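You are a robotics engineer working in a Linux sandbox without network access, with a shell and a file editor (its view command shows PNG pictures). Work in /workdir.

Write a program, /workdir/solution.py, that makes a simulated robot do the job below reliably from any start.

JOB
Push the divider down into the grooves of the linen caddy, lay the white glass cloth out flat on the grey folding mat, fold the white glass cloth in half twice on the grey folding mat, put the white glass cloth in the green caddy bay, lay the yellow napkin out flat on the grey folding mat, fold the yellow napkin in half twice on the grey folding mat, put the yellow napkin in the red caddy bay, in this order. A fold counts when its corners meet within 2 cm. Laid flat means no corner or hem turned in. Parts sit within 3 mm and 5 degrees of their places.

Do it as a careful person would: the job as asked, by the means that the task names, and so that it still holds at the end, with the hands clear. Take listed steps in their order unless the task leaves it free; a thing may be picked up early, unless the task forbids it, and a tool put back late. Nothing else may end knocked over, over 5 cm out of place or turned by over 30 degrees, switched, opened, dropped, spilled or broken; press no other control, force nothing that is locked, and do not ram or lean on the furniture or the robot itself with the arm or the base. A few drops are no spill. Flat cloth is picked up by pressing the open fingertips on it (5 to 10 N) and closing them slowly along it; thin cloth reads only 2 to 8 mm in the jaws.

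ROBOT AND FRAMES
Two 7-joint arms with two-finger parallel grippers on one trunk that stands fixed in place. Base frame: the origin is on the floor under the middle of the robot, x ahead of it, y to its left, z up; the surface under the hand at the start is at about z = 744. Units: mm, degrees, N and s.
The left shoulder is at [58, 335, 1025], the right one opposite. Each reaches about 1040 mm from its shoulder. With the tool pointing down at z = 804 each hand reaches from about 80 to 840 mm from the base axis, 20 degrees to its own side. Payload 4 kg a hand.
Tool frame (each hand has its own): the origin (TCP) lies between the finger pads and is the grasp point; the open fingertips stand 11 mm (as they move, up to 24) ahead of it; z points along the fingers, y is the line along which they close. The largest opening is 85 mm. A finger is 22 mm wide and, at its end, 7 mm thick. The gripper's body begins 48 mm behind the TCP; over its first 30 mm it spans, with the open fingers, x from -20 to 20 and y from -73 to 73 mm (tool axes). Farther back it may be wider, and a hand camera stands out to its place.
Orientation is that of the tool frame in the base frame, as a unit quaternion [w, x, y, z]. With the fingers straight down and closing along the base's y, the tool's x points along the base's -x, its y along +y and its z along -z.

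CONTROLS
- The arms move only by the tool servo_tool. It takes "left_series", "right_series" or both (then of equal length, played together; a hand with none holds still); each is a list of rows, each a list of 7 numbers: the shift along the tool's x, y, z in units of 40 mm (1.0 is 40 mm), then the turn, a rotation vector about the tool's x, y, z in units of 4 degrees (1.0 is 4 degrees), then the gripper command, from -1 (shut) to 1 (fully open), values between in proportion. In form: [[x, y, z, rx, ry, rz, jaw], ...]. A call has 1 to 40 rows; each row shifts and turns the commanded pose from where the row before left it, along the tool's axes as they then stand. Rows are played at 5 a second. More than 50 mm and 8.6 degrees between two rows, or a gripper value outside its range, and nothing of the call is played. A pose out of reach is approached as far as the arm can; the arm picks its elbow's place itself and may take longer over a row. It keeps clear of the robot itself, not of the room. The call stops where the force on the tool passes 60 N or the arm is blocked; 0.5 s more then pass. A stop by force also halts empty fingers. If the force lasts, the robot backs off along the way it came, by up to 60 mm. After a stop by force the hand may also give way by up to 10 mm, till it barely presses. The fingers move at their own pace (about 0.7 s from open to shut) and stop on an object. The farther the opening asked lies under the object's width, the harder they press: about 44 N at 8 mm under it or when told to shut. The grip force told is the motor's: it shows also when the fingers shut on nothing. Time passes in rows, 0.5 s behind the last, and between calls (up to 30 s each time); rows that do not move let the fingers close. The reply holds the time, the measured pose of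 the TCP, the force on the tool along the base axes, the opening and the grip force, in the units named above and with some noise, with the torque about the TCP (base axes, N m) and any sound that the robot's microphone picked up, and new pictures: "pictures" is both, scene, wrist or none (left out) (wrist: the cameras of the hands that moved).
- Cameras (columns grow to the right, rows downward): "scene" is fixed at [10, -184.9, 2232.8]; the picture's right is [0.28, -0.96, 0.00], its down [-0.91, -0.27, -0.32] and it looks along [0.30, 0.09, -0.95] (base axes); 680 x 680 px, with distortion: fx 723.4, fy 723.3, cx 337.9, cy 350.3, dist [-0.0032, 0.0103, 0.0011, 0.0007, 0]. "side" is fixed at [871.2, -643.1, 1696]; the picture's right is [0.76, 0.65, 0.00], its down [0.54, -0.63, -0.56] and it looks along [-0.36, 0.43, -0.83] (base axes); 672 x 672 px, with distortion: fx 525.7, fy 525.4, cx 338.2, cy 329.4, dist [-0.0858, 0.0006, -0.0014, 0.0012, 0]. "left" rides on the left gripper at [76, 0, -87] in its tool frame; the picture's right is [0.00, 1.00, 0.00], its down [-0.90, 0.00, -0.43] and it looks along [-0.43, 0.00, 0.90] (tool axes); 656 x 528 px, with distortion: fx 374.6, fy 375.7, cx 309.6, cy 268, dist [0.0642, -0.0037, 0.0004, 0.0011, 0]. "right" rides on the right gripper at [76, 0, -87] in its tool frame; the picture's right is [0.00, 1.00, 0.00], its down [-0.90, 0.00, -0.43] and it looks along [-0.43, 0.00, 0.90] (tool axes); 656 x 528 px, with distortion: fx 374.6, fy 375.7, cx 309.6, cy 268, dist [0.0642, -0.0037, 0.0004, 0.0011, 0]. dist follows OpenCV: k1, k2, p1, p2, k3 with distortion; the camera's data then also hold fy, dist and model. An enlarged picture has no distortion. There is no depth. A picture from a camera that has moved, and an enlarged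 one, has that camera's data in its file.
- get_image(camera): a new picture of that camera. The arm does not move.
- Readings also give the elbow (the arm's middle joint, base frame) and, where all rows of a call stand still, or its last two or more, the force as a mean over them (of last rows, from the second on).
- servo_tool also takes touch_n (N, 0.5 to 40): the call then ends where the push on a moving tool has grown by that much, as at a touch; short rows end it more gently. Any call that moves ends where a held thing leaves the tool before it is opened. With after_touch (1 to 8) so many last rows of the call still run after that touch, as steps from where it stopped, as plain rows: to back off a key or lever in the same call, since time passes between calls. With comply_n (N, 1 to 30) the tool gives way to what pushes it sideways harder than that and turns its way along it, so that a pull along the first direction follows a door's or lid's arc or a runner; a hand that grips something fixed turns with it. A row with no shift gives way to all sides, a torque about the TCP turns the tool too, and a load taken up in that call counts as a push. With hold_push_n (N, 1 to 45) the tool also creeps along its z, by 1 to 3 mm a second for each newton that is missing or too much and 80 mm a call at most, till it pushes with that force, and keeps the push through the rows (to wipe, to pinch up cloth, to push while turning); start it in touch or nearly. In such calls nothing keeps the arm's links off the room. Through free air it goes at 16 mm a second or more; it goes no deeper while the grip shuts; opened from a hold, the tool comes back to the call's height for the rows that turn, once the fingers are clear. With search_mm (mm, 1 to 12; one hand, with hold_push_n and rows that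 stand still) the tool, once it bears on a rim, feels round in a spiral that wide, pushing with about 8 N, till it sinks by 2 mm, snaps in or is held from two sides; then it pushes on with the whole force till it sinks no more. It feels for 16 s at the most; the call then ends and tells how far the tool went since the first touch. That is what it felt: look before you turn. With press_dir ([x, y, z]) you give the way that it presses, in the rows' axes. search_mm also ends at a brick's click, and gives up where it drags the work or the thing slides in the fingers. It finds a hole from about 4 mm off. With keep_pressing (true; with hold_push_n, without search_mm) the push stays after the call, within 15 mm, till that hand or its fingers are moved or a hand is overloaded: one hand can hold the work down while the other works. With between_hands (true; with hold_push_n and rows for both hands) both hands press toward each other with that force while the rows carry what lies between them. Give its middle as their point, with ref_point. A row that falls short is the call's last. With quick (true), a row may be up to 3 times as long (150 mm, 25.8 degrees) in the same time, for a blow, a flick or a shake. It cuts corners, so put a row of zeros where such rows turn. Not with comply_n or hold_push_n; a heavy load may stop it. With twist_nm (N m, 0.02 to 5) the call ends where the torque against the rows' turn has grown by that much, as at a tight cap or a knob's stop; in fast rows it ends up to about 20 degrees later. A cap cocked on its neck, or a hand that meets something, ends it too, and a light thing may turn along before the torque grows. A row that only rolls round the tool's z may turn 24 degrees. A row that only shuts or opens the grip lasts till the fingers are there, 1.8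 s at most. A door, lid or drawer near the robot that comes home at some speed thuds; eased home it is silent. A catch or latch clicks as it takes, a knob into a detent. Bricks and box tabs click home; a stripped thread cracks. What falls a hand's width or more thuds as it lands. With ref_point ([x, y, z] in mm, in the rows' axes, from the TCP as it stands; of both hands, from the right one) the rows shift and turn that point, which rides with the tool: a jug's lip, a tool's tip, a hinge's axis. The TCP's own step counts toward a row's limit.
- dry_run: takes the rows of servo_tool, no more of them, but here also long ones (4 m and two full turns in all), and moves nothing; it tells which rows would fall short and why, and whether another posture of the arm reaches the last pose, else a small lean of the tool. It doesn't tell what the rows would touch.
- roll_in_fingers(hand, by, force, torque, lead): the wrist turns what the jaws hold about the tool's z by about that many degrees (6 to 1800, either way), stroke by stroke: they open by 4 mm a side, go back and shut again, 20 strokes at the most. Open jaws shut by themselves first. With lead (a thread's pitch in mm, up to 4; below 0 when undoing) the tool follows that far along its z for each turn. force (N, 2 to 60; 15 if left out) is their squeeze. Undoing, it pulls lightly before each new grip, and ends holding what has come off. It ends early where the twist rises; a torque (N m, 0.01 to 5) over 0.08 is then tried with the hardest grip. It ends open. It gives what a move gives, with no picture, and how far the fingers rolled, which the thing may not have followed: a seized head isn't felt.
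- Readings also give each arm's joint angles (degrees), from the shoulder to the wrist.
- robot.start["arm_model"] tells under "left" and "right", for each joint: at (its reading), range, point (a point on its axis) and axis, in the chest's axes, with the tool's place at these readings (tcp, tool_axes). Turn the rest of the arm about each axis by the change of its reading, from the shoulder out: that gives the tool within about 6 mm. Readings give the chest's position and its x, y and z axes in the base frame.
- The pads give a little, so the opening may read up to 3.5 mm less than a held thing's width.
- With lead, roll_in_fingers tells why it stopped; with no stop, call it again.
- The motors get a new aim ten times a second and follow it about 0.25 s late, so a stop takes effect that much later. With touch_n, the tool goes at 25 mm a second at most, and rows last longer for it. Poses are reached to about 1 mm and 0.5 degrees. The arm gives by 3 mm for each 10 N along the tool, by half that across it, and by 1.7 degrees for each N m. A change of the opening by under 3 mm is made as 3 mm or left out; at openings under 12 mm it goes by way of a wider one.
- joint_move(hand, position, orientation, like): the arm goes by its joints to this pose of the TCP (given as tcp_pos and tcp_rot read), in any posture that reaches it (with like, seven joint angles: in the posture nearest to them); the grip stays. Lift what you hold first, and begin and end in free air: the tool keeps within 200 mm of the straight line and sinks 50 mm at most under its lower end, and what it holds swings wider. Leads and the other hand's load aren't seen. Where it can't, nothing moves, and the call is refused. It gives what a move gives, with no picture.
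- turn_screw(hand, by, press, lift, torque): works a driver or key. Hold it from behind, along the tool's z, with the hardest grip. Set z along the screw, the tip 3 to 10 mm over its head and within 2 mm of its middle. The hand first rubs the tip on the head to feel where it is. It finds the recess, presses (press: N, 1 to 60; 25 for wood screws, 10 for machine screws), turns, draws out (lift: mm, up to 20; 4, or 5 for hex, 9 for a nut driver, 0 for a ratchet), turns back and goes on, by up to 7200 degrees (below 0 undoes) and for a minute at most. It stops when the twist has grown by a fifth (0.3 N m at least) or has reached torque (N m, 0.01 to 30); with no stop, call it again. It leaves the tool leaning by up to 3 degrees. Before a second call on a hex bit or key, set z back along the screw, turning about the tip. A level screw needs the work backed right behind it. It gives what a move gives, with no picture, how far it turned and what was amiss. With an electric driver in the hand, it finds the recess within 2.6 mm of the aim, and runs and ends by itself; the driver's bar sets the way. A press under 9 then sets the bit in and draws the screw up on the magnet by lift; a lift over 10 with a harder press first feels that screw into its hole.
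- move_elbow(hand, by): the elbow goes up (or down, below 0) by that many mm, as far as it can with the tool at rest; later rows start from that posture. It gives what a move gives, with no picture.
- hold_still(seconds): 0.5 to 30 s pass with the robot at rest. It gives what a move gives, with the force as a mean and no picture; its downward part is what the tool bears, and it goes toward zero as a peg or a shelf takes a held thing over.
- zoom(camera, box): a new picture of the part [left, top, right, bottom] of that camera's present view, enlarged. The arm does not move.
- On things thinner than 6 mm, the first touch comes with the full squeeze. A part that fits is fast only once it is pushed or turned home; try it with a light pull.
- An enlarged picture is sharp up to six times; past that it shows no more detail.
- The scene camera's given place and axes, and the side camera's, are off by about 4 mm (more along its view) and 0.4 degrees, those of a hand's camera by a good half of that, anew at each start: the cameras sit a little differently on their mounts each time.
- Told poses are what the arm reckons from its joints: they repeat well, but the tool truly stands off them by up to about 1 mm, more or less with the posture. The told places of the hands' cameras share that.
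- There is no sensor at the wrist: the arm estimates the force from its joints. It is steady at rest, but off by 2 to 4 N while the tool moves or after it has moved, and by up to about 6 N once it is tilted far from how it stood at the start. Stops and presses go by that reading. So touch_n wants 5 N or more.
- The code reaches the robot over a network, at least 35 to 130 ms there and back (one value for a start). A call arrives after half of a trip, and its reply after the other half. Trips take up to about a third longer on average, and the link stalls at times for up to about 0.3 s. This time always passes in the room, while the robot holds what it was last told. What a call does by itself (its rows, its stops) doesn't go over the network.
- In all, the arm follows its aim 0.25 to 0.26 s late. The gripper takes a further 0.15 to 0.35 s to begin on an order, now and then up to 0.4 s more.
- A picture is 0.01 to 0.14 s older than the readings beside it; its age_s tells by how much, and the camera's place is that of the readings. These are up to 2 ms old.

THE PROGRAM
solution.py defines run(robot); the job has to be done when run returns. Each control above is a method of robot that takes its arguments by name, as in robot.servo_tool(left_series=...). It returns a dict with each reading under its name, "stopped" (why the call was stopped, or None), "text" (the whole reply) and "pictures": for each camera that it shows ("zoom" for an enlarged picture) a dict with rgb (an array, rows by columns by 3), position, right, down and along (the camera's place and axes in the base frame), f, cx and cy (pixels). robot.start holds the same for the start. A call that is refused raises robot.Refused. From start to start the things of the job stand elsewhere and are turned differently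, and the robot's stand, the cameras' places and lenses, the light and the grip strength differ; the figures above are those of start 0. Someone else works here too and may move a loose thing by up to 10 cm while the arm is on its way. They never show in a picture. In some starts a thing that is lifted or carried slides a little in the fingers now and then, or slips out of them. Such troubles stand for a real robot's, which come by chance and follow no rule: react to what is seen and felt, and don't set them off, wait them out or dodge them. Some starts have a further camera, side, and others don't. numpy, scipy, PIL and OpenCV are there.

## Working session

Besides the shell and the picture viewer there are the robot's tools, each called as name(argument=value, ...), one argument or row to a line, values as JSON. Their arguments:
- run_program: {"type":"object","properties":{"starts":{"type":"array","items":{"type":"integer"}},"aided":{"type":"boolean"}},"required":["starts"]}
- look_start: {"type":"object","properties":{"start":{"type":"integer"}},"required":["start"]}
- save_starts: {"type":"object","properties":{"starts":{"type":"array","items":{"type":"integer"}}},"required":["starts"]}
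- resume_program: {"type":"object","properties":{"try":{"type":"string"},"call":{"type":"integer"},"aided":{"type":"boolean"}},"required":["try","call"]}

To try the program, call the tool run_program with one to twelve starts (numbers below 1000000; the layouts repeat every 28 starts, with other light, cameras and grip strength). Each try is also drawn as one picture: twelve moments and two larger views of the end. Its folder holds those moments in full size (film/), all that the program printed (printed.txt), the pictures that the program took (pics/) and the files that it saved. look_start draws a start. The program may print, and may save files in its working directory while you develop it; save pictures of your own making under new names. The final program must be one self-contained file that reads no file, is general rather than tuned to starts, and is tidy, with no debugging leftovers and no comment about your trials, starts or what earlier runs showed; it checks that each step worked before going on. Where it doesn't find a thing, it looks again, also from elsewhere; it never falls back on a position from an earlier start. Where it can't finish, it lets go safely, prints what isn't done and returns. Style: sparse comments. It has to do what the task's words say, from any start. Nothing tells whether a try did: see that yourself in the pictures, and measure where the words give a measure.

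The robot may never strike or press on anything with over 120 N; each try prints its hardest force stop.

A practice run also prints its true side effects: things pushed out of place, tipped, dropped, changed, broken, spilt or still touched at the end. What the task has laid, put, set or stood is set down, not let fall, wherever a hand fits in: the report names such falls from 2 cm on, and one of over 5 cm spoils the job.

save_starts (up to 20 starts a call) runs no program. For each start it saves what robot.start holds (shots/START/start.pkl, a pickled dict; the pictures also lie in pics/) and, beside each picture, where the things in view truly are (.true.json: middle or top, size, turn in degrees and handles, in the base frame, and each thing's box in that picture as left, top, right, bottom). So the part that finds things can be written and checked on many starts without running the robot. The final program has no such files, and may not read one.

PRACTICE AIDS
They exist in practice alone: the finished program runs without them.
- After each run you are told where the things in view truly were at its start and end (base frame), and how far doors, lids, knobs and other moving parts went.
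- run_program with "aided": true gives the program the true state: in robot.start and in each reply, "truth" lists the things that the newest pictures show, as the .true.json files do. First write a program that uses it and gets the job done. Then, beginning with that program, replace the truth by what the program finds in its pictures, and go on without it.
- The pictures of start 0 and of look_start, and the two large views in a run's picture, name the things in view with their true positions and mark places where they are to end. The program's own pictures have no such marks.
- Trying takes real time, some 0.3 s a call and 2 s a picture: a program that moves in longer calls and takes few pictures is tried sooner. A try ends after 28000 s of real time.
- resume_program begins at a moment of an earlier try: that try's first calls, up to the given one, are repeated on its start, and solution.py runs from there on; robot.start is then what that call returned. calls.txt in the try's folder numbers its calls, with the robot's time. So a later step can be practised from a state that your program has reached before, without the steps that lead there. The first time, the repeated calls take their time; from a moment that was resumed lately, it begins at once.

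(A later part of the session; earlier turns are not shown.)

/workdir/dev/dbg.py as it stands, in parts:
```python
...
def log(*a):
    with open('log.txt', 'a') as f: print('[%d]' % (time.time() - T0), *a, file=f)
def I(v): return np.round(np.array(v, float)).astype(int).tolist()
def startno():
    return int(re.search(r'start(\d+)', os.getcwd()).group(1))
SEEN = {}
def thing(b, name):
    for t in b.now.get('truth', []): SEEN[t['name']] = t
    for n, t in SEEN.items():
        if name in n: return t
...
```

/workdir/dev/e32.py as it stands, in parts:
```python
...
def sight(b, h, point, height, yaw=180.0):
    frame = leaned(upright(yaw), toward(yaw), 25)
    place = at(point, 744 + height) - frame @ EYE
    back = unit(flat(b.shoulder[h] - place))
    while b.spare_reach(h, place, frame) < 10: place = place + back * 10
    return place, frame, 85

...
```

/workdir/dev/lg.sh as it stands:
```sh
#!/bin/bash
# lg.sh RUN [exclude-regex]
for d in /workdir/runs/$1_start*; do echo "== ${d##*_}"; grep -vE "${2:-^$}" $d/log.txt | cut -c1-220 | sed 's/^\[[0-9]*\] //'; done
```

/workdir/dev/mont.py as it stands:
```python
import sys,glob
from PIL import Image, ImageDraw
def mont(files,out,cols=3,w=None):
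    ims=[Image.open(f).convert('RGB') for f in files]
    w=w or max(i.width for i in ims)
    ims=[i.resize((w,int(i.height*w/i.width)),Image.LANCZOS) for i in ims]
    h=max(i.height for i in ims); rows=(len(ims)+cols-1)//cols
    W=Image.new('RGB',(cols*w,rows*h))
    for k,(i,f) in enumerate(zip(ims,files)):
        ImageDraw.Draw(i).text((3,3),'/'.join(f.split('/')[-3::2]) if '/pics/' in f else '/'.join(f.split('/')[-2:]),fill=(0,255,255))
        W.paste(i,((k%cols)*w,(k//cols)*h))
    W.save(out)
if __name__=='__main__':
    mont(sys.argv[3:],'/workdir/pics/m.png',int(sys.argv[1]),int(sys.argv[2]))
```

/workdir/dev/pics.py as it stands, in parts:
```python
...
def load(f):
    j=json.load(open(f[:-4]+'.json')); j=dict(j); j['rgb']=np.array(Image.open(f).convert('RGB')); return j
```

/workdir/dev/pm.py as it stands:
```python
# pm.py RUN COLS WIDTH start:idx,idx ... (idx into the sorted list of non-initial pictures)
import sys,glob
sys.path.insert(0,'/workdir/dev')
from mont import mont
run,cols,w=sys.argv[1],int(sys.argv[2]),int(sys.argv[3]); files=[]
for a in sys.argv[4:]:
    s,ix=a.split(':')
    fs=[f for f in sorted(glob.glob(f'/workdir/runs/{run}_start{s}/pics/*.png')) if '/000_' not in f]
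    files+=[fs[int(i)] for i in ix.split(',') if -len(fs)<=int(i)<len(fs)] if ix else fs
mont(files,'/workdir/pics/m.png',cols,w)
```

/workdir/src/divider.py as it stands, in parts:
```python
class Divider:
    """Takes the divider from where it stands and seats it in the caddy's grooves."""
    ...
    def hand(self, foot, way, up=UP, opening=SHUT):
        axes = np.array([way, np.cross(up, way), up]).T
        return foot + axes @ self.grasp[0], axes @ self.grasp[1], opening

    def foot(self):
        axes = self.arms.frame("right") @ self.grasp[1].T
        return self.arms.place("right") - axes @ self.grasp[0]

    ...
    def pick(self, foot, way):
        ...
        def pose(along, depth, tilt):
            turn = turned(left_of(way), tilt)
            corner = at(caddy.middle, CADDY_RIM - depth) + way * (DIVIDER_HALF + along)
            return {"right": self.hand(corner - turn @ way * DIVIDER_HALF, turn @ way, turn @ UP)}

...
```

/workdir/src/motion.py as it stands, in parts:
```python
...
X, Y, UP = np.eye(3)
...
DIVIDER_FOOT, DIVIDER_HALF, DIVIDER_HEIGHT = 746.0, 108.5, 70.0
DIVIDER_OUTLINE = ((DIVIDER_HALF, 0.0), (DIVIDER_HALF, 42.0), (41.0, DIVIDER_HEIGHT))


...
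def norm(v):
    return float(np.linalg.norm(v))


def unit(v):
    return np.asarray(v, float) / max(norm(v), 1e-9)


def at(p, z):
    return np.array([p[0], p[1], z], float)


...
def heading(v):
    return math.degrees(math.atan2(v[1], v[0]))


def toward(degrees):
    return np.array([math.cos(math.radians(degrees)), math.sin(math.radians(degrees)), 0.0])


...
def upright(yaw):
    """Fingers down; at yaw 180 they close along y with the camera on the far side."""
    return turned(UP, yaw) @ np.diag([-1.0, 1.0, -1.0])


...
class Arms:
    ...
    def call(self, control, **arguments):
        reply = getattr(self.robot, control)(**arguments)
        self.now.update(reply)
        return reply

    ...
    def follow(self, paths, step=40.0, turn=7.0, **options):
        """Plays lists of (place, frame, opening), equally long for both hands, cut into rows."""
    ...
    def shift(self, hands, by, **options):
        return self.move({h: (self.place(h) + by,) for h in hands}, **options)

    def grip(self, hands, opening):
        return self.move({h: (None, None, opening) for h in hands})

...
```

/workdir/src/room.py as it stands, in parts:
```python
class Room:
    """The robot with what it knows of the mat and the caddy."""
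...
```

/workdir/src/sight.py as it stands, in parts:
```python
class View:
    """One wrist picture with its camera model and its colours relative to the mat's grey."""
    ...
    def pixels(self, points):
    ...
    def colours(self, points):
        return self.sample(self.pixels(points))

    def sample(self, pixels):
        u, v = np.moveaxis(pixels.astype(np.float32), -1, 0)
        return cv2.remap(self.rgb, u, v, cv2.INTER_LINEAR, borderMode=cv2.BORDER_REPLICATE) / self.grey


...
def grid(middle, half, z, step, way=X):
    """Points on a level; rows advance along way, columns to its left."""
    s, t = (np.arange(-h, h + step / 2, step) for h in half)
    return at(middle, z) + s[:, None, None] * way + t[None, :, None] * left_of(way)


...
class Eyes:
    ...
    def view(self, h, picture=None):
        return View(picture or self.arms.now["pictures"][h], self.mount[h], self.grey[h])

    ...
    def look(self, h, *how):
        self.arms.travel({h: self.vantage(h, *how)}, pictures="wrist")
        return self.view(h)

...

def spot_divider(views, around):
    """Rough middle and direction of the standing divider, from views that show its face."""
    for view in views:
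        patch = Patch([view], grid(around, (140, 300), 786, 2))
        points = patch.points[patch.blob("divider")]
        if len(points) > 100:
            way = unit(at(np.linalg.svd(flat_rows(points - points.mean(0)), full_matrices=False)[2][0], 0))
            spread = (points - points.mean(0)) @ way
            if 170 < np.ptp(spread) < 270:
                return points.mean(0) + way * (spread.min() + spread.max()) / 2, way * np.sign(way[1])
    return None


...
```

View /workdir/pics/m.png

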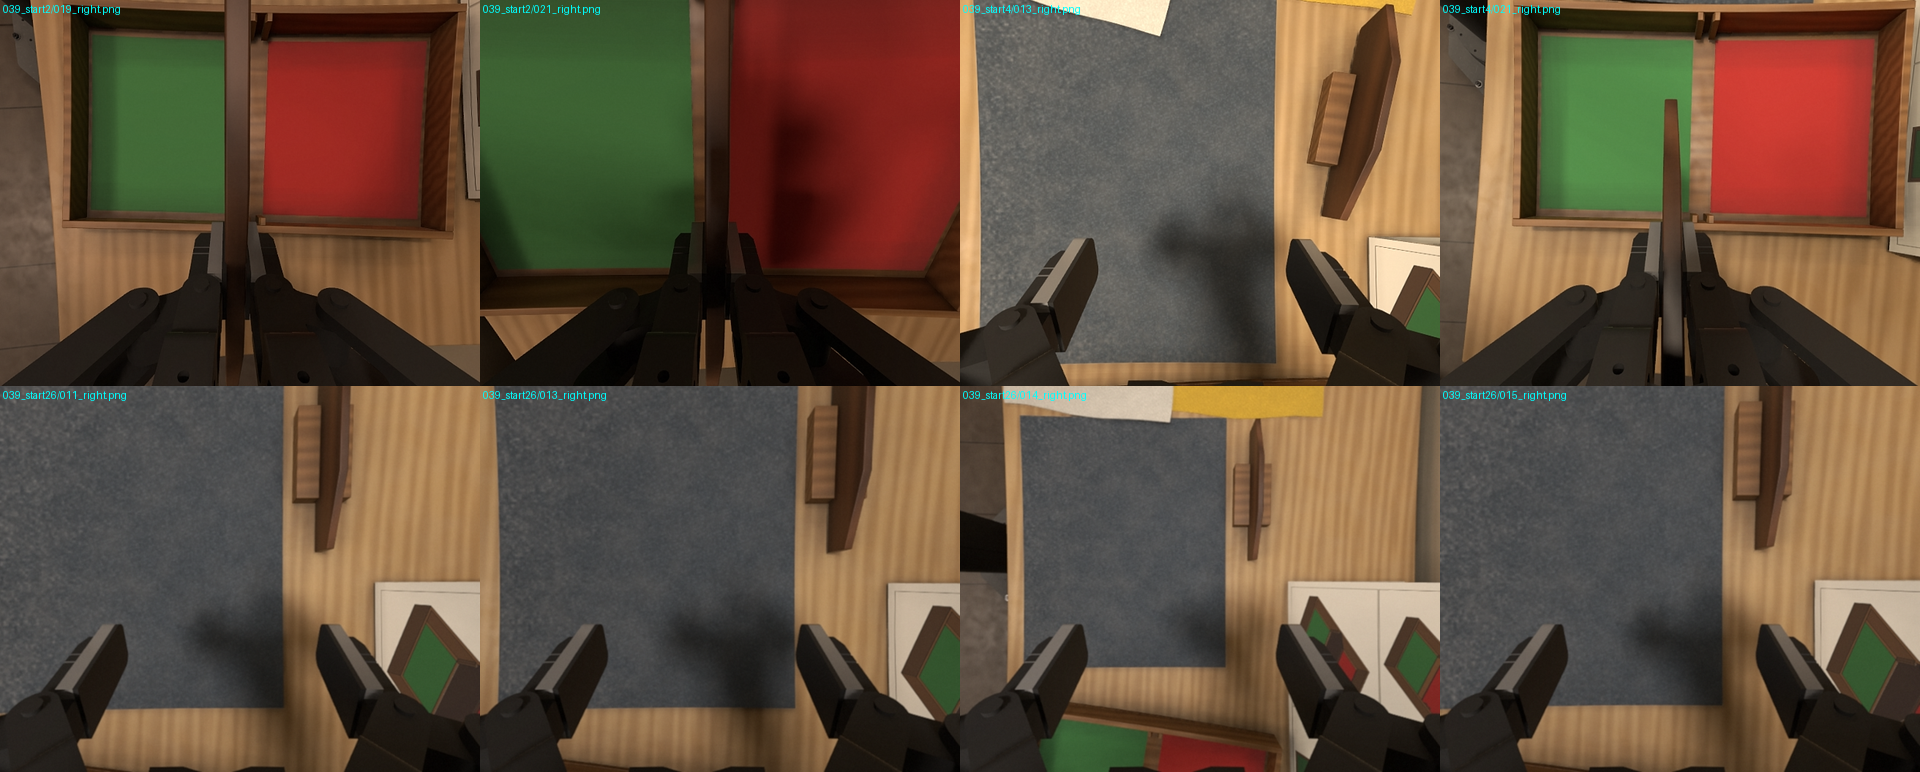

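```bash
cd /workdir; cat > dev/e35.py <<'E'

import pickle
def run(robot):
    room = Room(robot); b = room.arms; d = Divider(room); e = room.eyes; out = []
    x, y, z, w = Rotation.from_matrix(upright(250)).as_quat()
    b.call("joint_move", hand='right', position=[560.0, -200.0, 1000.0], orientation=[float(v) for v in (w, x, y, z)], like=[-25, 15, -30, 95, 8, 72, -60])
    mat = np.array(thing(b, 'mat')['top']); out.append(e.look('right', mat + X * 60 - Y * 60, 420, 270).picture)
    D = thing(b, 'divider'); K = thing(b, 'linen'); way = toward(D['yaw']); way *= np.sign(way[1]); l = toward(K['yaw']); l *= np.sign(l @ toward(50))
    d.pick(at(D['centre'], 746), way); f0 = d.foot(); f1 = at(K['centre'], 812)
    frac = [.1, .25, .4, .5, .6, .7, .8, .9, 1, 1, .35, .55][startno() % 12]
    def P(t, o): return d.hand(at(f0 + (f1 - f0) * t, 812), unit(way + (l - way) * t), UP, o)
    b.follow({'right': [P(0, 0), P(frac - .1, 0), P(frac, 14), P(frac + .05, 14)]}, step=25)
    b.follow({'right': [b.pose('right')] * 3}); p = d.foot()
    b.shift(['right'], UP * 60); b.grip(['right'], 85)
    for dx, dy in ((0, -70), (-150, -70), (60, 20)):
        out.append(e.look('right', p + X * dx + Y * dy, 420, 270).picture)
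    log(frac, I(p), thing(b, 'divider'))
    pickle.dump((out, SEEN, p), open('data.pkl', 'wb'))
E
cat src/motion.py src/sight.py src/room.py dev/dbg.py src/divider.py dev/e35.py > solution.py; python3 -c "import solution"
```

```text
(no output)
```

run_program(
  starts=[12,13,14,15,16,17,6,7,8,23,10,11],
  aided=true,
)

```text
start 12: the program ran to its end; ended at 31 s after 14 calls; force stops 0; side effects: none; picture: runs/041_start12/film.png
truly, at the start (base frame, mm): linen caddy middle [592.0, -418.0, 761.0], turned -91.0 degrees; divider middle [741.0, -45.0, 781.0], turned -90.0 degrees; white glass cloth middle [478.0, 343.0, 741.0], its own corners [[307.0, 504.0, 732.0], [364.0, 149.0, 745.0], [642.0, 185.0, 743.0], [582.0, 542.0, 741.0]], 100% lying open; grey folding mat top [535.0, -45.0, 744.0], turned -90.0 degrees; green caddy bay top [492.0, -417.0, 747.0], turned -91.0 degrees; yellow napkin middle [744.0, 315.0, 741.0], its own corners [[668.0, 523.0, 741.0], [542.0, 248.0, 741.0], [815.0, 116.0, 741.0], [941.0, 391.0, 742.0]], 100% lying open; red caddy bay top [692.0, -419.0, 747.0], turned -91.0 degrees; slotted rest middle [741.0, -45.0, 752.0], turned -90.0 degrees
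truly, at the end (base frame, mm): linen caddy middle [592.0, -418.0, 761.0], turned -91.0 degrees; divider middle [696.0, -68.0, 779.0], turned -89.0 degrees; white glass cloth middle [478.0, 343.0, 741.0], its own corners [[307.0, 504.0, 732.0], [364.0, 149.0, 745.0], [642.0, 185.0, 743.0], [582.0, 542.0, 741.0]], 100% lying open; grey folding mat top [535.0, -45.0, 744.0], turned -90.0 degrees; green caddy bay top [492.0, -417.0, 747.0], turned -91.0 degrees; yellow napkin middle [744.0, 315.0, 741.0], its own corners [[668.0, 523.0, 741.0], [542.0, 248.0, 741.0], [815.0, 116.0, 741.0], [941.0, 391.0, 742.0]], 100% lying open; red caddy bay top [692.0, -419.0, 747.0], turned -91.0 degrees; slotted rest middle [741.0, -45.0, 752.0], turned -90.0 degrees; leaflet middle [912.0, -310.0, 873.0], turned -91.0 degrees

start 13: the program ran to its end; ended at 31 s after 14 calls; force stops 0; side effects: none; picture: runs/041_start13/film.png
truly, at the start (base frame, mm): linen caddy middle [479.0, -484.0, 761.0], turned -80.0 degrees; divider middle [658.0, -112.0, 781.0], turned -103.0 degrees; white glass cloth middle [384.0, 290.0, 741.0], its own corners [[221.0, 462.0, 740.0], [258.0, 103.0, 746.0], [538.0, 123.0, 744.0], [500.0, 482.0, 741.0]], 100% lying open; grey folding mat top [435.0, -95.0, 744.0], turned -90.0 degrees; green caddy bay top [381.0, -501.0, 747.0], turned -80.0 degrees; yellow napkin middle [615.0, 311.0, 740.0], its own corners [[423.0, 422.0, 741.0], [502.0, 131.0, 741.0], [797.0, 204.0, 741.0], [717.0, 496.0, 742.0]], 100% lying open; red caddy bay top [578.0, -468.0, 747.0], turned -80.0 degrees; slotted rest middle [658.0, -112.0, 752.0], turned -103.0 degrees; leaflet middle [814.0, -370.0, 873.0], turned -90.0 degrees
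truly, at the end (base frame, mm): linen caddy middle [479.0, -484.0, 761.0], turned -80.0 degrees; divider middle [591.0, -185.0, 779.0], turned -99.0 degrees; white glass cloth middle [384.0, 290.0, 741.0], its own corners [[221.0, 462.0, 740.0], [258.0, 103.0, 746.0], [538.0, 123.0, 744.0], [500.0, 482.0, 741.0]], 100% lying open; grey folding mat top [435.0, -95.0, 744.0], turned -90.0 degrees; green caddy bay top [381.0, -501.0, 747.0], turned -80.0 degrees; yellow napkin middle [615.0, 311.0, 740.0], its own corners [[423.0, 422.0, 741.0], [502.0, 131.0, 741.0], [797.0, 204.0, 741.0], [717.0, 496.0, 742.0]], 100% lying open; red caddy bay top [578.0, -468.0, 747.0], turned -80.0 degrees; leaflet middle [814.0, -370.0, 873.0], turned -90.0 degrees; slotted rest middle [658.0, -112.0, 752.0], turned -103.0 degrees

start 14: the program ran to its end; ended at 30 s after 14 calls; force stops 0; side effects: none; picture: runs/041_start14/film.png
truly, at the start (base frame, mm): linen caddy middle [601.0, -518.0, 761.0], turned -89.0 degrees; divider middle [796.0, -82.0, 781.0], turned -90.0 degrees; white glass cloth middle [525.0, 227.0, 741.0], its own corners [[379.0, 413.0, 741.0], [382.0, 52.0, 741.0], [662.0, 46.0, 746.0], [659.0, 407.0, 742.0]], 100% lying open; grey folding mat top [585.0, -145.0, 744.0], turned -90.0 degrees; green caddy bay top [501.0, -521.0, 747.0], turned -89.0 degrees; yellow napkin middle [767.0, 269.0, 740.0], its own corners [[592.0, 405.0, 741.0], [630.0, 105.0, 741.0], [932.0, 138.0, 741.0], [893.0, 438.0, 742.0]], 100% lying open; red caddy bay top [701.0, -516.0, 747.0], turned -89.0 degrees; slotted rest middle [796.0, -82.0, 752.0], turned -90.0 degrees
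truly, at the end (base frame, mm): linen caddy middle [601.0, -518.0, 761.0], turned -89.0 degrees; divider middle [701.0, -234.0, 779.0], turned -89.0 degrees; white glass cloth middle [525.0, 227.0, 741.0], its own corners [[379.0, 413.0, 741.0], [382.0, 52.0, 741.0], [662.0, 46.0, 746.0], [659.0, 407.0, 742.0]], 100% lying open; grey folding mat top [585.0, -145.0, 744.0], turned -90.0 degrees; green caddy bay top [501.0, -521.0, 747.0], turned -89.0 degrees; yellow napkin middle [767.0, 269.0, 740.0], its own corners [[592.0, 405.0, 741.0], [630.0, 105.0, 741.0], [932.0, 138.0, 741.0], [893.0, 438.0, 742.0]], 100% lying open; red caddy bay top [701.0, -516.0, 747.0], turned -89.0 degrees; leaflet middle [926.0, -496.0, 873.0], turned -88.0 degrees; slotted rest middle [795.0, -82.0, 752.0], turned -90.0 degrees

start 15: the program ran to its end; ended at 31 s after 14 calls; force stops 0; side effects: none; picture: runs/041_start15/film.png
truly, at the start (base frame, mm): linen caddy middle [539.0, -430.0, 761.0], turned -94.0 degrees; divider middle [716.0, -49.0, 781.0], turned -82.0 degrees; white glass cloth middle [408.0, 311.0, 741.0], its own corners [[276.0, 507.0, 741.0], [258.0, 147.0, 726.0], [532.0, 120.0, 745.0], [554.0, 481.0, 742.0]], 100% lying open; grey folding mat top [485.0, -45.0, 744.0], turned -90.0 degrees; green caddy bay top [440.0, -423.0, 747.0], turned -94.0 degrees; yellow napkin middle [679.0, 338.0, 740.0], its own corners [[506.0, 477.0, 741.0], [539.0, 177.0, 741.0], [842.0, 204.0, 741.0], [808.0, 505.0, 742.0]], 100% lying open; red caddy bay top [639.0, -436.0, 747.0], turned -94.0 degrees; slotted rest middle [716.0, -49.0, 752.0], turned -82.0 degrees; leaflet middle [864.0, -320.0, 873.0], turned -90.0 degrees
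truly, at the end (base frame, mm): linen caddy middle [539.0, -430.0, 761.0], turned -94.0 degrees; divider middle [613.0, -222.0, 799.0], turned -86.0 degrees; white glass cloth middle [408.0, 311.0, 741.0], its own corners [[276.0, 507.0, 741.0], [258.0, 147.0, 726.0], [532.0, 120.0, 745.0], [554.0, 481.0, 742.0]], 100% lying open; grey folding mat top [485.0, -45.0, 744.0], turned -90.0 degrees; green caddy bay top [440.0, -423.0, 747.0], turned -94.0 degrees; yellow napkin middle [679.0, 338.0, 740.0], its own corners [[506.0, 477.0, 741.0], [539.0, 177.0, 741.0], [842.0, 204.0, 741.0], [808.0, 505.0, 742.0]], 100% lying open; red caddy bay top [639.0, -436.0, 747.0], turned -94.0 degrees; leaflet middle [864.0, -320.0, 873.0], turned -90.0 degrees; slotted rest middle [716.0, -49.0, 752.0], turned -82.0 degrees

start 16: the program ran to its end; ended at 32 s after 14 calls; force stops 0; side effects: none; picture: runs/041_start16/film.png
truly, at the start (base frame, mm): linen caddy middle [524.0, -381.0, 761.0], turned -95.0 degrees; divider middle [694.0, -80.0, 781.0], turned -91.0 degrees; white glass cloth middle [455.0, 419.0, 741.0], its own corners [[321.0, 614.0, 741.0], [301.0, 254.0, 741.0], [580.0, 229.0, 743.0], [600.0, 590.0, 741.0]], 100% lying open; grey folding mat top [485.0, 5.0, 744.0], turned -90.0 degrees; green caddy bay top [425.0, -372.0, 747.0], turned -95.0 degrees; yellow napkin middle [679.0, 360.0, 741.0], its own corners [[569.0, 553.0, 741.0], [491.0, 261.0, 741.0], [782.0, 176.0, 741.0], [861.0, 468.0, 742.0]], 100% lying open; red caddy bay top [624.0, -391.0, 747.0], turned -95.0 degrees; slotted rest middle [694.0, -80.0, 752.0], turned -91.0 degrees; leaflet middle [864.0, -266.0, 873.0], turned -90.0 degrees
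truly, at the end (base frame, mm): linen caddy middle [524.0, -381.0, 761.0], turned -95.0 degrees; divider middle [547.0, -227.0, 776.0], turned -96.0 degrees; white glass cloth middle [455.0, 419.0, 741.0], its own corners [[321.0, 614.0, 741.0], [301.0, 254.0, 741.0], [580.0, 229.0, 743.0], [600.0, 590.0, 741.0]], 100% lying open; grey folding mat top [485.0, 5.0, 744.0], turned -90.0 degrees; green caddy bay top [425.0, -372.0, 747.0], turned -95.0 degrees; yellow napkin middle [679.0, 360.0, 741.0], its own corners [[569.0, 553.0, 741.0], [491.0, 261.0, 741.0], [782.0, 176.0, 741.0], [861.0, 468.0, 742.0]], 100% lying open; red caddy bay top [624.0, -391.0, 747.0], turned -95.0 degrees; leaflet middle [864.0, -266.0, 873.0], turned -90.0 degrees; slotted rest middle [694.0, -80.0, 752.0], turned -91.0 degrees

start 17: the program ran to its end; ended at 32 s after 14 calls; force stops 0; side effects: none; picture: runs/041_start17/film.png
truly, at the start (base frame, mm): linen caddy middle [628.0, -486.0, 761.0], turned -94.0 degrees; divider middle [805.0, -118.0, 781.0], turned -93.0 degrees; white glass cloth middle [517.0, 288.0, 741.0], its own corners [[377.0, 479.0, 741.0], [368.0, 118.0, 738.0], [648.0, 103.0, 748.0], [657.0, 464.0, 741.0]], 100% lying open; grey folding mat top [585.0, -95.0, 744.0], turned -90.0 degrees; green caddy bay top [528.0, -479.0, 747.0], turned -94.0 degrees; yellow napkin middle [790.0, 289.0, 740.0], its own corners [[708.0, 495.0, 741.0], [590.0, 216.0, 741.0], [867.0, 93.0, 741.0], [985.0, 371.0, 742.0]], 100% lying open; red caddy bay top [728.0, -493.0, 747.0], turned -94.0 degrees; slotted rest middle [805.0, -118.0, 752.0], turned -93.0 degrees
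truly, at the end (base frame, mm): linen caddy middle [628.0, -486.0, 761.0], turned -94.0 degrees; divider middle [672.0, -341.0, 809.0], turned -96.0 degrees; white glass cloth middle [517.0, 288.0, 741.0], its own corners [[377.0, 479.0, 741.0], [368.0, 118.0, 738.0], [648.0, 103.0, 748.0], [657.0, 464.0, 741.0]], 100% lying open; grey folding mat top [585.0, -95.0, 744.0], turned -90.0 degrees; green caddy bay top [528.0, -479.0, 747.0], turned -94.0 degrees; yellow napkin middle [790.0, 289.0, 740.0], its own corners [[708.0, 495.0, 741.0], [590.0, 216.0, 741.0], [867.0, 93.0, 741.0], [985.0, 371.0, 742.0]], 100% lying open; red caddy bay top [728.0, -493.0, 747.0], turned -94.0 degrees; leaflet middle [964.0, -370.0, 873.0], turned -90.0 degrees; slotted rest middle [804.0, -118.0, 752.0], turned -93.0 degrees

start 6: the program ran to its end; ended at 35 s after 14 calls; force stops 0; side effects: none; picture: runs/041_start6/film.png
truly, at the start (base frame, mm): linen caddy middle [518.0, -532.0, 761.0], turned -173.0 degrees; divider middle [746.0, -59.0, 781.0], turned -74.0 degrees; white glass cloth middle [455.0, 252.0, 742.0], its own corners [[302.0, 433.0, 741.0], [318.0, 72.0, 745.0], [599.0, 76.0, 746.0], [582.0, 437.0, 742.0]], 100% lying open; grey folding mat top [485.0, -95.0, 744.0], turned -90.0 degrees; green caddy bay top [506.0, -433.0, 747.0], turned -173.0 degrees; yellow napkin middle [701.0, 295.0, 740.0], its own corners [[557.0, 464.0, 741.0], [533.0, 163.0, 741.0], [835.0, 133.0, 741.0], [859.0, 435.0, 742.0]], 100% lying open; red caddy bay top [530.0, -631.0, 747.0], turned -173.0 degrees; leaflet middle [790.0, -409.0, 873.0], turned -87.0 degrees
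truly, at the end (base frame, mm): linen caddy middle [518.0, -532.0, 761.0], turned -173.0 degrees; divider middle [558.0, -443.0, 774.0], turned -148.0 degrees; white glass cloth middle [455.0, 252.0, 742.0], its own corners [[302.0, 433.0, 741.0], [318.0, 72.0, 745.0], [599.0, 76.0, 746.0], [582.0, 437.0, 742.0]], 100% lying open; grey folding mat top [485.0, -95.0, 744.0], turned -90.0 degrees; green caddy bay top [506.0, -433.0, 747.0], turned -173.0 degrees; yellow napkin middle [701.0, 295.0, 740.0], its own corners [[557.0, 464.0, 741.0], [533.0, 163.0, 741.0], [835.0, 133.0, 741.0], [859.0, 435.0, 742.0]], 100% lying open; red caddy bay top [530.0, -631.0, 747.0], turned -173.0 degrees; leaflet middle [790.0, -409.0, 873.0], turned -87.0 degrees

start 7: the program ran to its end; ended at 33 s after 14 calls; force stops 0; side effects: none; picture: runs/041_start7/film.png
truly, at the start (base frame, mm): linen caddy middle [581.0, -443.0, 761.0], turned -95.0 degrees; divider middle [755.0, -75.0, 781.0], turned -82.0 degrees; white glass cloth middle [482.0, 376.0, 741.0], its own corners [[370.0, 585.0, 741.0], [312.0, 229.0, 734.0], [585.0, 174.0, 743.0], [644.0, 530.0, 741.0]], 100% lying open; grey folding mat top [535.0, -45.0, 744.0], turned -90.0 degrees; green caddy bay top [481.0, -435.0, 747.0], turned -95.0 degrees; yellow napkin middle [729.0, 317.0, 740.0], its own corners [[606.0, 501.0, 741.0], [547.0, 205.0, 741.0], [844.0, 140.0, 741.0], [902.0, 437.0, 742.0]], 100% lying open; red caddy bay top [681.0, -452.0, 747.0], turned -95.0 degrees; slotted rest middle [755.0, -75.0, 752.0], turned -82.0 degrees
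truly, at the end (base frame, mm): linen caddy middle [581.0, -443.0, 761.0], turned -95.0 degrees; divider middle [578.0, -410.0, 772.0], turned -90.0 degrees; white glass cloth middle [482.0, 376.0, 741.0], its own corners [[370.0, 585.0, 741.0], [312.0, 229.0, 734.0], [585.0, 174.0, 743.0], [644.0, 530.0, 741.0]], 100% lying open; grey folding mat top [535.0, -45.0, 744.0], turned -90.0 degrees; green caddy bay top [481.0, -435.0, 747.0], turned -95.0 degrees; yellow napkin middle [729.0, 317.0, 740.0], its own corners [[606.0, 501.0, 741.0], [547.0, 205.0, 741.0], [844.0, 140.0, 741.0], [902.0, 437.0, 742.0]], 100% lying open; red caddy bay top [681.0, -452.0, 747.0], turned -95.0 degrees; leaflet middle [914.0, -352.0, 873.0], turned -89.0 degrees

start 8: the program ran to its end; ended at 38 s after 14 calls; force stops 0; side effects: none; picture: runs/041_start8/film.png
truly, at the start (base frame, mm): linen caddy middle [484.0, -579.0, 761.0], turned -92.0 degrees; divider middle [662.0, -155.0, 781.0], turned -79.0 degrees; white glass cloth middle [376.0, 200.0, 741.0], its own corners [[197.0, 332.0, 706.0], [292.0, -10.0, 745.0], [561.0, 69.0, 742.0], [448.0, 412.0, 741.0]], 100% lying open; grey folding mat top [435.0, -195.0, 744.0], turned -90.0 degrees; green caddy bay top [384.0, -576.0, 747.0], turned -92.0 degrees; yellow napkin middle [655.0, 148.0, 741.0], its own corners [[500.0, 307.0, 741.0], [496.0, 5.0, 746.0], [800.0, -5.0, 741.0], [804.0, 297.0, 742.0]], 100% lying open; red caddy bay top [583.0, -582.0, 747.0], turned -92.0 degrees; leaflet middle [814.0, -479.0, 873.0], turned -90.0 degrees; slotted rest middle [662.0, -155.0, 752.0], turned -79.0 degrees
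truly, at the end (base frame, mm): linen caddy middle [483.0, -579.0, 761.0], turned -92.0 degrees; divider middle [482.0, -562.0, 801.0], turned -87.0 degrees; white glass cloth middle [376.0, 200.0, 741.0], its own corners [[197.0, 332.0, 706.0], [292.0, -10.0, 745.0], [561.0, 69.0, 742.0], [448.0, 412.0, 741.0]], 100% lying open; grey folding mat top [435.0, -195.0, 744.0], turned -90.0 degrees; green caddy bay top [384.0, -576.0, 747.0], turned -92.0 degrees; yellow napkin middle [655.0, 148.0, 741.0], its own corners [[500.0, 307.0, 741.0], [496.0, 5.0, 746.0], [800.0, -5.0, 741.0], [804.0, 297.0, 742.0]], 100% lying open; red caddy bay top [583.0, -582.0, 747.0], turned -92.0 degrees; leaflet middle [814.0, -479.0, 873.0], turned -90.0 degrees; slotted rest middle [662.0, -154.0, 752.0], turned -79.0 degrees

start 23: the program ran to its end; ended at 32 s after 14 calls; force stops 0; side effects: none; picture: runs/041_start23/film.png
truly, at the start (base frame, mm): linen caddy middle [556.0, -523.0, 761.0], turned -177.0 degrees; divider middle [714.0, -54.0, 781.0], turned -95.0 degrees; white glass cloth middle [438.0, 310.0, 741.0], its own corners [[258.0, 462.0, 735.0], [334.0, 110.0, 747.0], [610.0, 161.0, 742.0], [532.0, 514.0, 741.0]], 100% lying open; grey folding mat top [485.0, -95.0, 744.0], turned -90.0 degrees; green caddy bay top [551.0, -424.0, 747.0], turned -177.0 degrees; yellow napkin middle [673.0, 278.0, 740.0], its own corners [[517.0, 436.0, 741.0], [516.0, 134.0, 741.0], [819.0, 127.0, 741.0], [820.0, 429.0, 742.0]], 100% lying open; red caddy bay top [561.0, -623.0, 747.0], turned -177.0 degrees; slotted rest middle [714.0, -54.0, 752.0], turned -95.0 degrees; leaflet middle [844.0, -413.0, 873.0], turned -86.0 degrees
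truly, at the end (base frame, mm): linen caddy middle [556.0, -523.0, 761.0], turned -177.0 degrees; divider middle [622.0, -273.0, 770.0], turned -153.0 degrees; white glass cloth middle [438.0, 310.0, 741.0], its own corners [[258.0, 462.0, 735.0], [334.0, 110.0, 747.0], [610.0, 161.0, 742.0], [532.0, 514.0, 741.0]], 100% lying open; grey folding mat top [485.0, -95.0, 744.0], turned -90.0 degrees; green caddy bay top [551.0, -424.0, 747.0], turned -177.0 degrees; yellow napkin middle [673.0, 278.0, 740.0], its own corners [[517.0, 436.0, 741.0], [516.0, 134.0, 741.0], [819.0, 127.0, 741.0], [820.0, 429.0, 742.0]], 100% lying open; red caddy bay top [561.0, -623.0, 747.0], turned -177.0 degrees; leaflet middle [844.0, -413.0, 873.0], turned -86.0 degrees; slotted rest middle [714.0, -54.0, 752.0], turned -95.0 degrees

start 10: the program ran to its end; ended at 31 s after 14 calls; force stops 0; side effects: none; picture: runs/041_start10/film.png
truly, at the start (base frame, mm): linen caddy middle [524.0, -465.0, 761.0], turned -83.0 degrees; divider middle [711.0, -80.0, 781.0], turned -93.0 degrees; white glass cloth middle [422.0, 290.0, 741.0], its own corners [[274.0, 474.0, 741.0], [281.0, 114.0, 741.0], [561.0, 111.0, 750.0], [553.0, 472.0, 741.0]], 100% lying open; grey folding mat top [485.0, -95.0, 744.0], turned -90.0 degrees; green caddy bay top [424.0, -477.0, 747.0], turned -83.0 degrees; yellow napkin middle [688.0, 261.0, 741.0], its own corners [[512.0, 397.0, 741.0], [552.0, 97.0, 746.0], [854.0, 131.0, 741.0], [814.0, 431.0, 742.0]], 100% lying open; red caddy bay top [623.0, -452.0, 747.0], turned -83.0 degrees; slotted rest middle [711.0, -80.0, 752.0], turned -93.0 degrees
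truly, at the end (base frame, mm): linen caddy middle [524.0, -465.0, 761.0], turned -83.0 degrees; divider middle [624.0, -208.0, 779.0], turned -90.0 degrees; white glass cloth middle [422.0, 290.0, 741.0], its own corners [[274.0, 474.0, 741.0], [281.0, 114.0, 741.0], [561.0, 111.0, 750.0], [553.0, 472.0, 741.0]], 100% lying open; grey folding mat top [485.0, -95.0, 744.0], turned -90.0 degrees; green caddy bay top [424.0, -477.0, 747.0], turned -83.0 degrees; yellow napkin middle [688.0, 261.0, 741.0], its own corners [[512.0, 397.0, 741.0], [552.0, 97.0, 746.0], [854.0, 131.0, 741.0], [814.0, 431.0, 742.0]], 100% lying open; red caddy bay top [623.0, -452.0, 747.0], turned -83.0 degrees; leaflet middle [855.0, -385.0, 873.0], turned -90.0 degrees; slotted rest middle [711.0, -80.0, 752.0], turned -93.0 degrees

start 11: the program ran to its end; ended at 33 s after 14 calls; force stops 0; side effects: none; picture: runs/041_start11/film.png
truly, at the start (base frame, mm): linen caddy middle [528.0, -486.0, 761.0], turned -80.0 degrees; divider middle [715.0, -19.0, 781.0], turned -75.0 degrees; white glass cloth middle [453.0, 321.0, 741.0], its own corners [[297.0, 499.0, 741.0], [320.0, 139.0, 741.0], [600.0, 148.0, 741.0], [576.0, 509.0, 741.0]], 100% lying open; grey folding mat top [485.0, -95.0, 744.0], turned -90.0 degrees; green caddy bay top [429.0, -503.0, 747.0], turned -80.0 degrees; yellow napkin middle [661.0, 326.0, 740.0], its own corners [[515.0, 493.0, 741.0], [495.0, 192.0, 741.0], [798.0, 166.0, 741.0], [817.0, 468.0, 742.0]], 100% lying open; red caddy bay top [626.0, -469.0, 747.0], turned -80.0 degrees; slotted rest middle [715.0, -19.0, 752.0], turned -75.0 degrees
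truly, at the end (base frame, mm): linen caddy middle [528.0, -486.0, 761.0], turned -80.0 degrees; divider middle [601.0, -248.0, 798.0], turned -76.0 degrees; white glass cloth middle [453.0, 321.0, 741.0], its own corners [[297.0, 499.0, 741.0], [320.0, 139.0, 741.0], [600.0, 148.0, 741.0], [576.0, 509.0, 741.0]], 100% lying open; grey folding mat top [485.0, -95.0, 744.0], turned -90.0 degrees; green caddy bay top [429.0, -503.0, 747.0], turned -80.0 degrees; yellow napkin middle [661.0, 326.0, 740.0], its own corners [[515.0, 493.0, 741.0], [495.0, 192.0, 741.0], [798.0, 166.0, 741.0], [817.0, 468.0, 742.0]], 100% lying open; red caddy bay top [626.0, -469.0, 747.0], turned -80.0 degrees; leaflet middle [864.0, -378.0, 873.0], turned -91.0 degrees; slotted rest middle [715.0, -19.0, 752.0], turned -75.0 degrees
```

```bash
cd /workdir; dev/lg.sh 041 'plan|at \[|lift|grip' | sed "s/'name': 'divider', //; s/'size': \[218.0, 8.0, 70.0\], //" | paste - - ; python3 dev/pm.py 041 4 480 6:1 7:1 8:1 10:1 11:1 12:1 13:1 14:1 15:1 16:1 17:1 23:1
```

```text
== start10	0.35 [613, -234, 812] {'centre': [624.0, -208.0, 779.0], 'yaw': -90.0, 'tilt': 0, 'foot_top_z': [744.0, 814.0]}
== start11	0.55 [588, -300, 812] {'centre': [601.0, -248.0, 798.0], 'yaw': -76.0, 'tilt': 11, 'foot_top_z': [744.0, 853.0]}
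== start12	0.1 [684, -101, 812] {'centre': [696.0, -68.0, 779.0], 'yaw': -89.0, 'tilt': 0, 'foot_top_z': [744.0, 814.0]}
== start13	0.25 [577, -223, 813] {'centre': [591.0, -185.0, 779.0], 'yaw': -99.0, 'tilt': 0, 'foot_top_z': [744.0, 814.0]}
== start14	0.4 [687, -278, 813] {'centre': [701.0, -234.0, 779.0], 'yaw': -89.0, 'tilt': 0, 'foot_top_z': [744.0, 814.0]}
== start15	0.5 [601, -258, 812] {'centre': [613.0, -222.0, 799.0], 'yaw': -86.0, 'tilt': 11, 'foot_top_z': [744.0, 854.0]}
== start16	0.6 [570, -275, 811] {'centre': [547.0, -227.0, 776.0], 'yaw': -96.0, 'tilt': 90, 'foot_top_z': [744.0, 808.0]}
== start17	0.7 [661, -393, 812] {'centre': [672.0, -341.0, 809.0], 'yaw': -96.0, 'tilt': 17, 'foot_top_z': [743.0, 875.0]}
== start23	0.55 [602, -335, 812] {'centre': [622.0, -273.0, 770.0], 'yaw': -153.0, 'tilt': 72, 'foot_top_z': [740.0, 801.0]}
== start6	0.8 [545, -460, 810] {'centre': [558.0, -443.0, 774.0], 'yaw': -148.0, 'tilt': 85, 'foot_top_z': [747.0, 801.0]}
== start7	0.9 [590, -425, 811] {'centre': [578.0, -410.0, 772.0], 'yaw': -90.0, 'tilt': 91, 'foot_top_z': [746.0, 798.0]}
== start8	1 [477, -599, 811] {'centre': [482.0, -562.0, 801.0], 'yaw': -87.0, 'tilt': 11, 'foot_top_z': [746.0, 856.0]}
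```

View /workdir/pics/m.png

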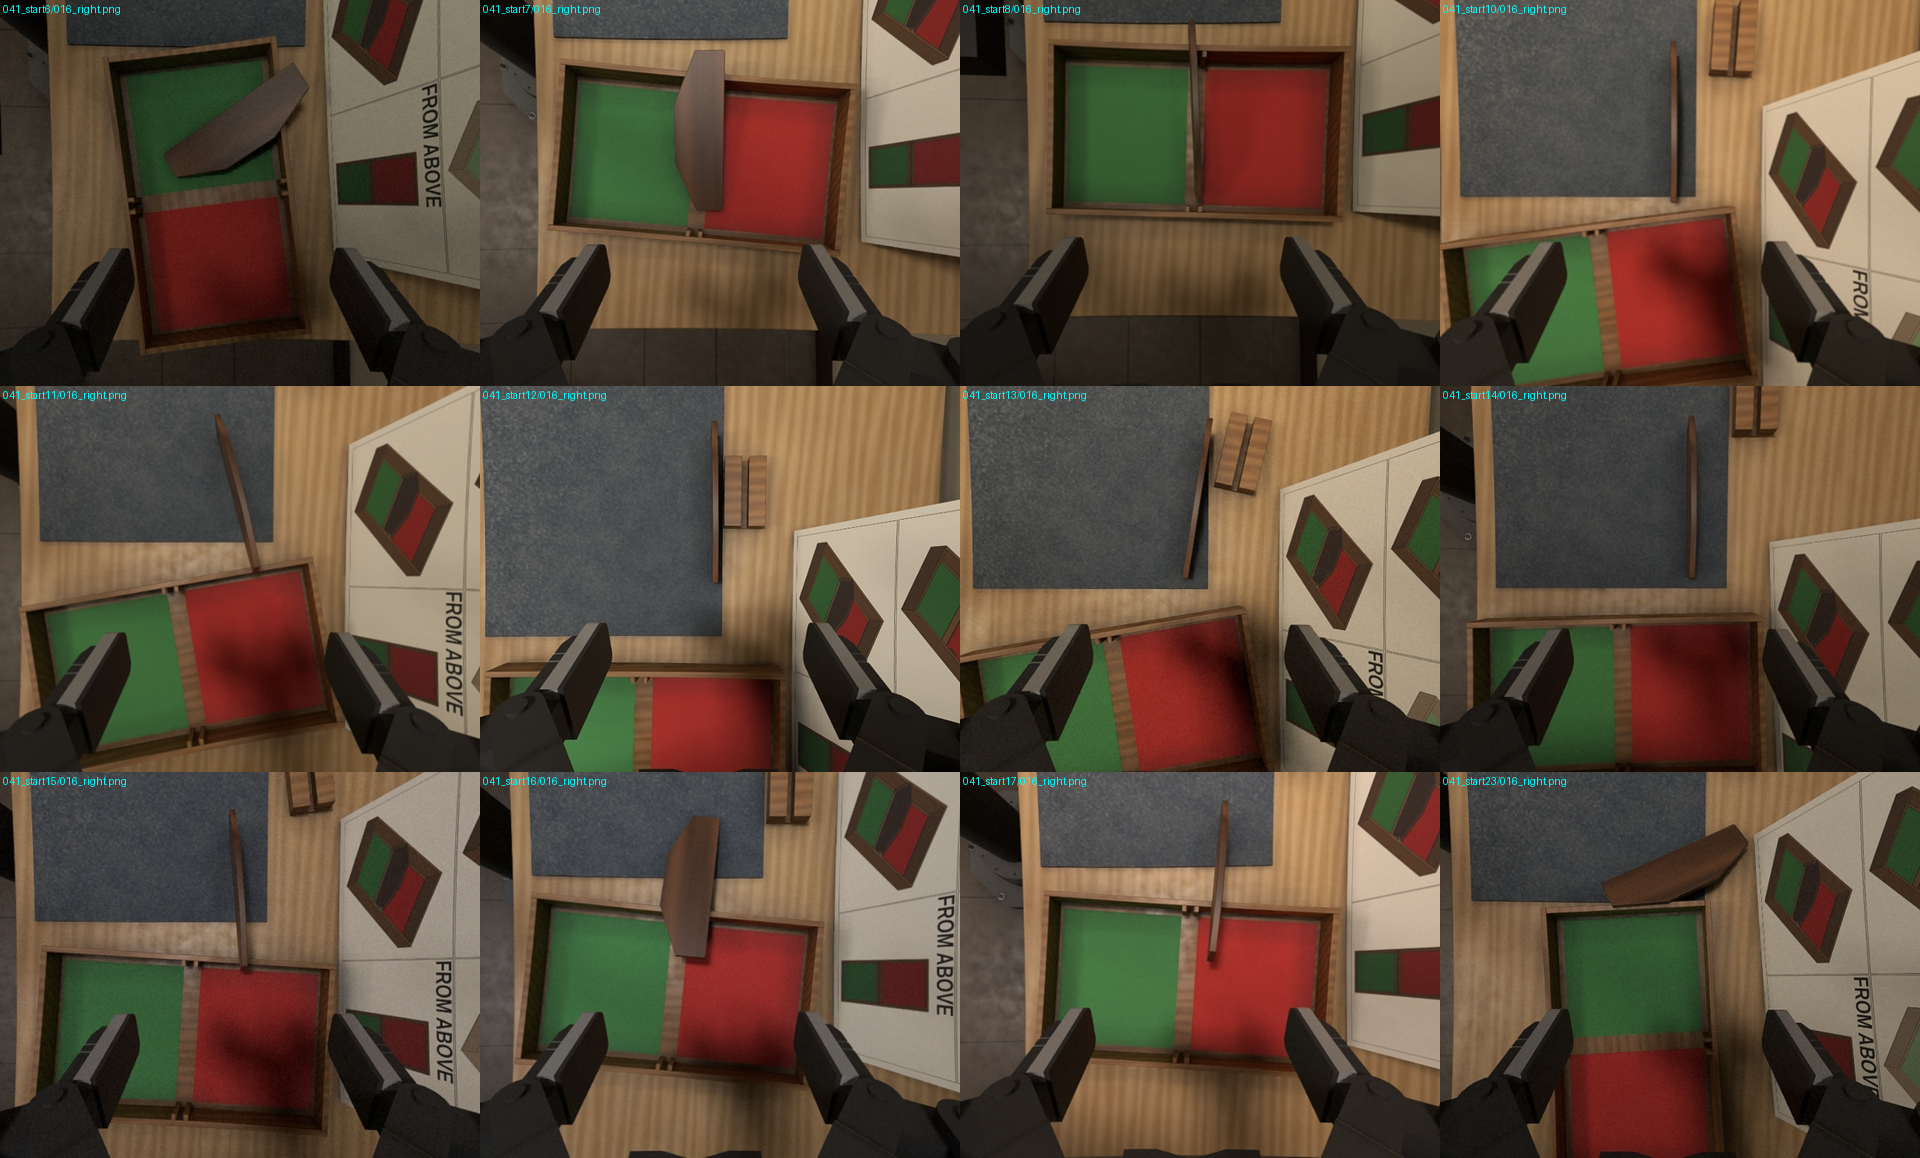

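```bash
cd /workdir; python3 - <<'E'
s=open('src/sight.py').read()
s=s[:s.index("def spot_divider")]
s+='''def board_poses(p):
    """Feet and axes (along, across, up) for rows of x, y, lowest z, yaw, pitch and roll."""
    axes = Rotation.from_euler("ZYX", p[:, 3:], degrees=True).as_matrix()
    corners = DIVIDER_OUTLINE @ axes.transpose(0, 2, 1)
    feet = p[:, :3] - axes[:, :, 2] * (DIVIDER_HEIGHT / 2, DIVIDER_HEIGHT / 2, 0)
    feet[:, 2] += 4 * abs(axes[:, 2, 1]) - corners[..., 2].min(1)
    return feet, axes


def board_fit(view, feet, axes, gap):
    """For each pose, how well the divider's outline runs between dark brown and something else."""
    corners = feet[:, None] + DIVIDER_OUTLINE @ axes.transpose(0, 2, 1)
    start = view.pixels(corners)
    sides = np.roll(start, -1, 1) - start
    out = sides[..., ::-1] * (1, -1)
    out *= np.sign((out * start).sum((1, 2), keepdims=True)) / (np.linalg.norm(out, axis=-1, keepdims=True) + 1e-6)
    thickness = abs(((view.pixels(corners + 4 * axes[:, None, :, 1]) - start) * out).sum(-1, keepdims=True))
    side, t = np.divmod(np.cumsum(np.repeat(1 / RIM_SAMPLES, RIM_SAMPLES)) - 0.03, 1)
    side = side.astype(int)
    rim = (start + out * thickness)[:, side] + sides[:, side] * t[:, None]
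    outer = np.log(view.sample(rim + out[:, side] * gap))
    inner = np.log(view.sample(rim - out[:, side] * np.minimum(gap, thickness[:, side] + 2)))
    r, g, b = np.moveaxis(inner, -1, 0)
    brown = np.minimum.reduce([r - g - 0.1, 0.85 - r + g, g - b - 0.05, 0.3 - g]).clip(0, 0.1) * 10
    return (brown * np.tanh(1.5 * np.linalg.norm(outer - inner, axis=-1))).mean(1)


def locate_divider(views, around, reach, upright_only=False):
    """Score, foot and axes of the divider, however it stands or lies."""
    def misfit(p, gap):
        return -np.mean([board_fit(view, *board_poses(p.T), gap) for view in views], 0)

    def search(bounds, gap, size, rounds):
        return optimize.differential_evolution(misfit, bounds, (gap,), "rand1bin", rounds, size, tol=0, polish=False,
                                               recombination=0.9, mutation=(0.2, 0.6), seed=0, vectorized=True,
                                               updating="deferred")

    place = [(c - reach, c + reach) for c in around[:2]]
    kinds = [[(743, 747), (0, 180), (0, 0), (0, 0)]]
    if not upright_only:
        kinds += [[(739, 749), (0, 180), (-22, 22), (-3, 3)], [(739, 749), (0, 360), (-22, 22), (60, 120)],
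                  [(739, 749), (0, 360), (-22, 22), (-120, -60)]]
    best = min((search(place + kind, 5, 60, 150) for kind in kinds), key=lambda fit: fit.fun).x
    slack = np.array([6, 6, 2, 3, 3, 8]) * (1, 1, 1, 1, not upright_only, not upright_only)
    fit = search(np.c_[best - slack, best + slack], 1.5, 20, 80)
    feet, axes = board_poses(fit.x[None])
    return -fit.fun, feet[0], axes[0]
'''
open('src/sight.py','w').write(s)
s=open('src/motion.py').read()
s=s.replace('''DIVIDER_OUTLINE = ((DIVIDER_HALF, 0.0), (DIVIDER_HALF, 42.0), (41.0, DIVIDER_HEIGHT))
''','''DIVIDER_OUTLINE = np.array([[-108.5, 0, 0], [108.5, 0, 0], [108.5, 0, 42], [41, 0, 70], [-41, 0, 70], [-108.5, 0, 42]])
RIM_SAMPLES = np.array([12, 5, 6, 6, 6, 5])
''')
open('src/motion.py','w').write(s)
E
cat > dev/t5.py <<'E'
import sys,pickle,glob,time
exec(open('/workdir/src/motion.py').read()); exec(open('/workdir/src/sight.py').read())
np.set_printoptions(precision=1,suppress=True,linewidth=200)
from multiprocessing import Pool
def one(f):
    out,T,p=pickle.load(open(f,'rb')); t0=time.time(); M=T['grey folding mat']['top']
    v=View(out[0],np.zeros(6),np.ones(3)); grey=np.median(v.colours(grid(np.array(M),(80,80),744,4)).reshape(-1,3),0)
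    views=[View(q,np.zeros(6),grey) for q in out]; D=T['divider']
    s,foot,A=locate_divider(views[1:],p,130)
    c=foot+A[:,2]*35
    ims=[]
    for v in views[1:3]:
        im=np.array(v.picture['rgb']).copy(); cv2.polylines(im,[v.pixels(foot+DIVIDER_OUTLINE@A.T).astype(np.int32)],True,(0,255,255),1); ims.append(im)
    return '%s %.2f err %s yaw %.0f/%.0f tilt %.0f/%.0f  %.1fs'%(f[-12:-9],s,c-D['centre'],heading(A[:,0])%180,D['yaw']%180,math.degrees(math.acos(A[2,2])),D['tilt'],time.time()-t0)
if __name__=='__main__':
    for r in Pool(6).map(one,sorted(glob.glob('/workdir/runs/041_*/data.pkl'))): print(r)
E
nproc; time python3 dev/t5.py
```

```text
2
t10 0.75 err [-0.5  0.5 -0.2] yaw 91/90 tilt 2/0  21.5s
t11 0.52 err [  2.2  -4.3 -12.1] yaw 105/104 tilt 5/11  20.9s
t12 0.78 err [ 0.9  0.7 -0.5] yaw 90/91 tilt 1/0  20.8s
t13 0.75 err [ 0.7  2.1 -0.9] yaw 81/81 tilt 1/0  21.0s
t14 0.71 err [ 0.6 -0.9 -2.9] yaw 90/91 tilt 0/0  21.0s
t15 0.65 err [ 2.1  0.4 -3.6] yaw 94/94 tilt 12/11  21.0s
t16 0.64 err [-0.9 -0.9 -5.8] yaw 84/84 tilt 90/90  21.6s
t17 0.69 err [ 3.6  4.2 -2.6] yaw 83/84 tilt 19/17  21.5s
t23 0.75 err [ 2.1 -0.  -2.4] yaw 26/27 tilt 75/72  20.9s
rt6 0.52 err [  72.3 -119.4    2.7] yaw 97/32 tilt 3/85  21.4s
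rt7 0.55 err [  42.7 -143.6    8.8] yaw 176/90 tilt 6/91  21.4s
rt8 0.66 err [  0.4   3.6 -11.8] yaw 93/93 tilt 8/11  21.1s
real	0m43.183s
user	1m24.963s
sys	0m0.218s
```

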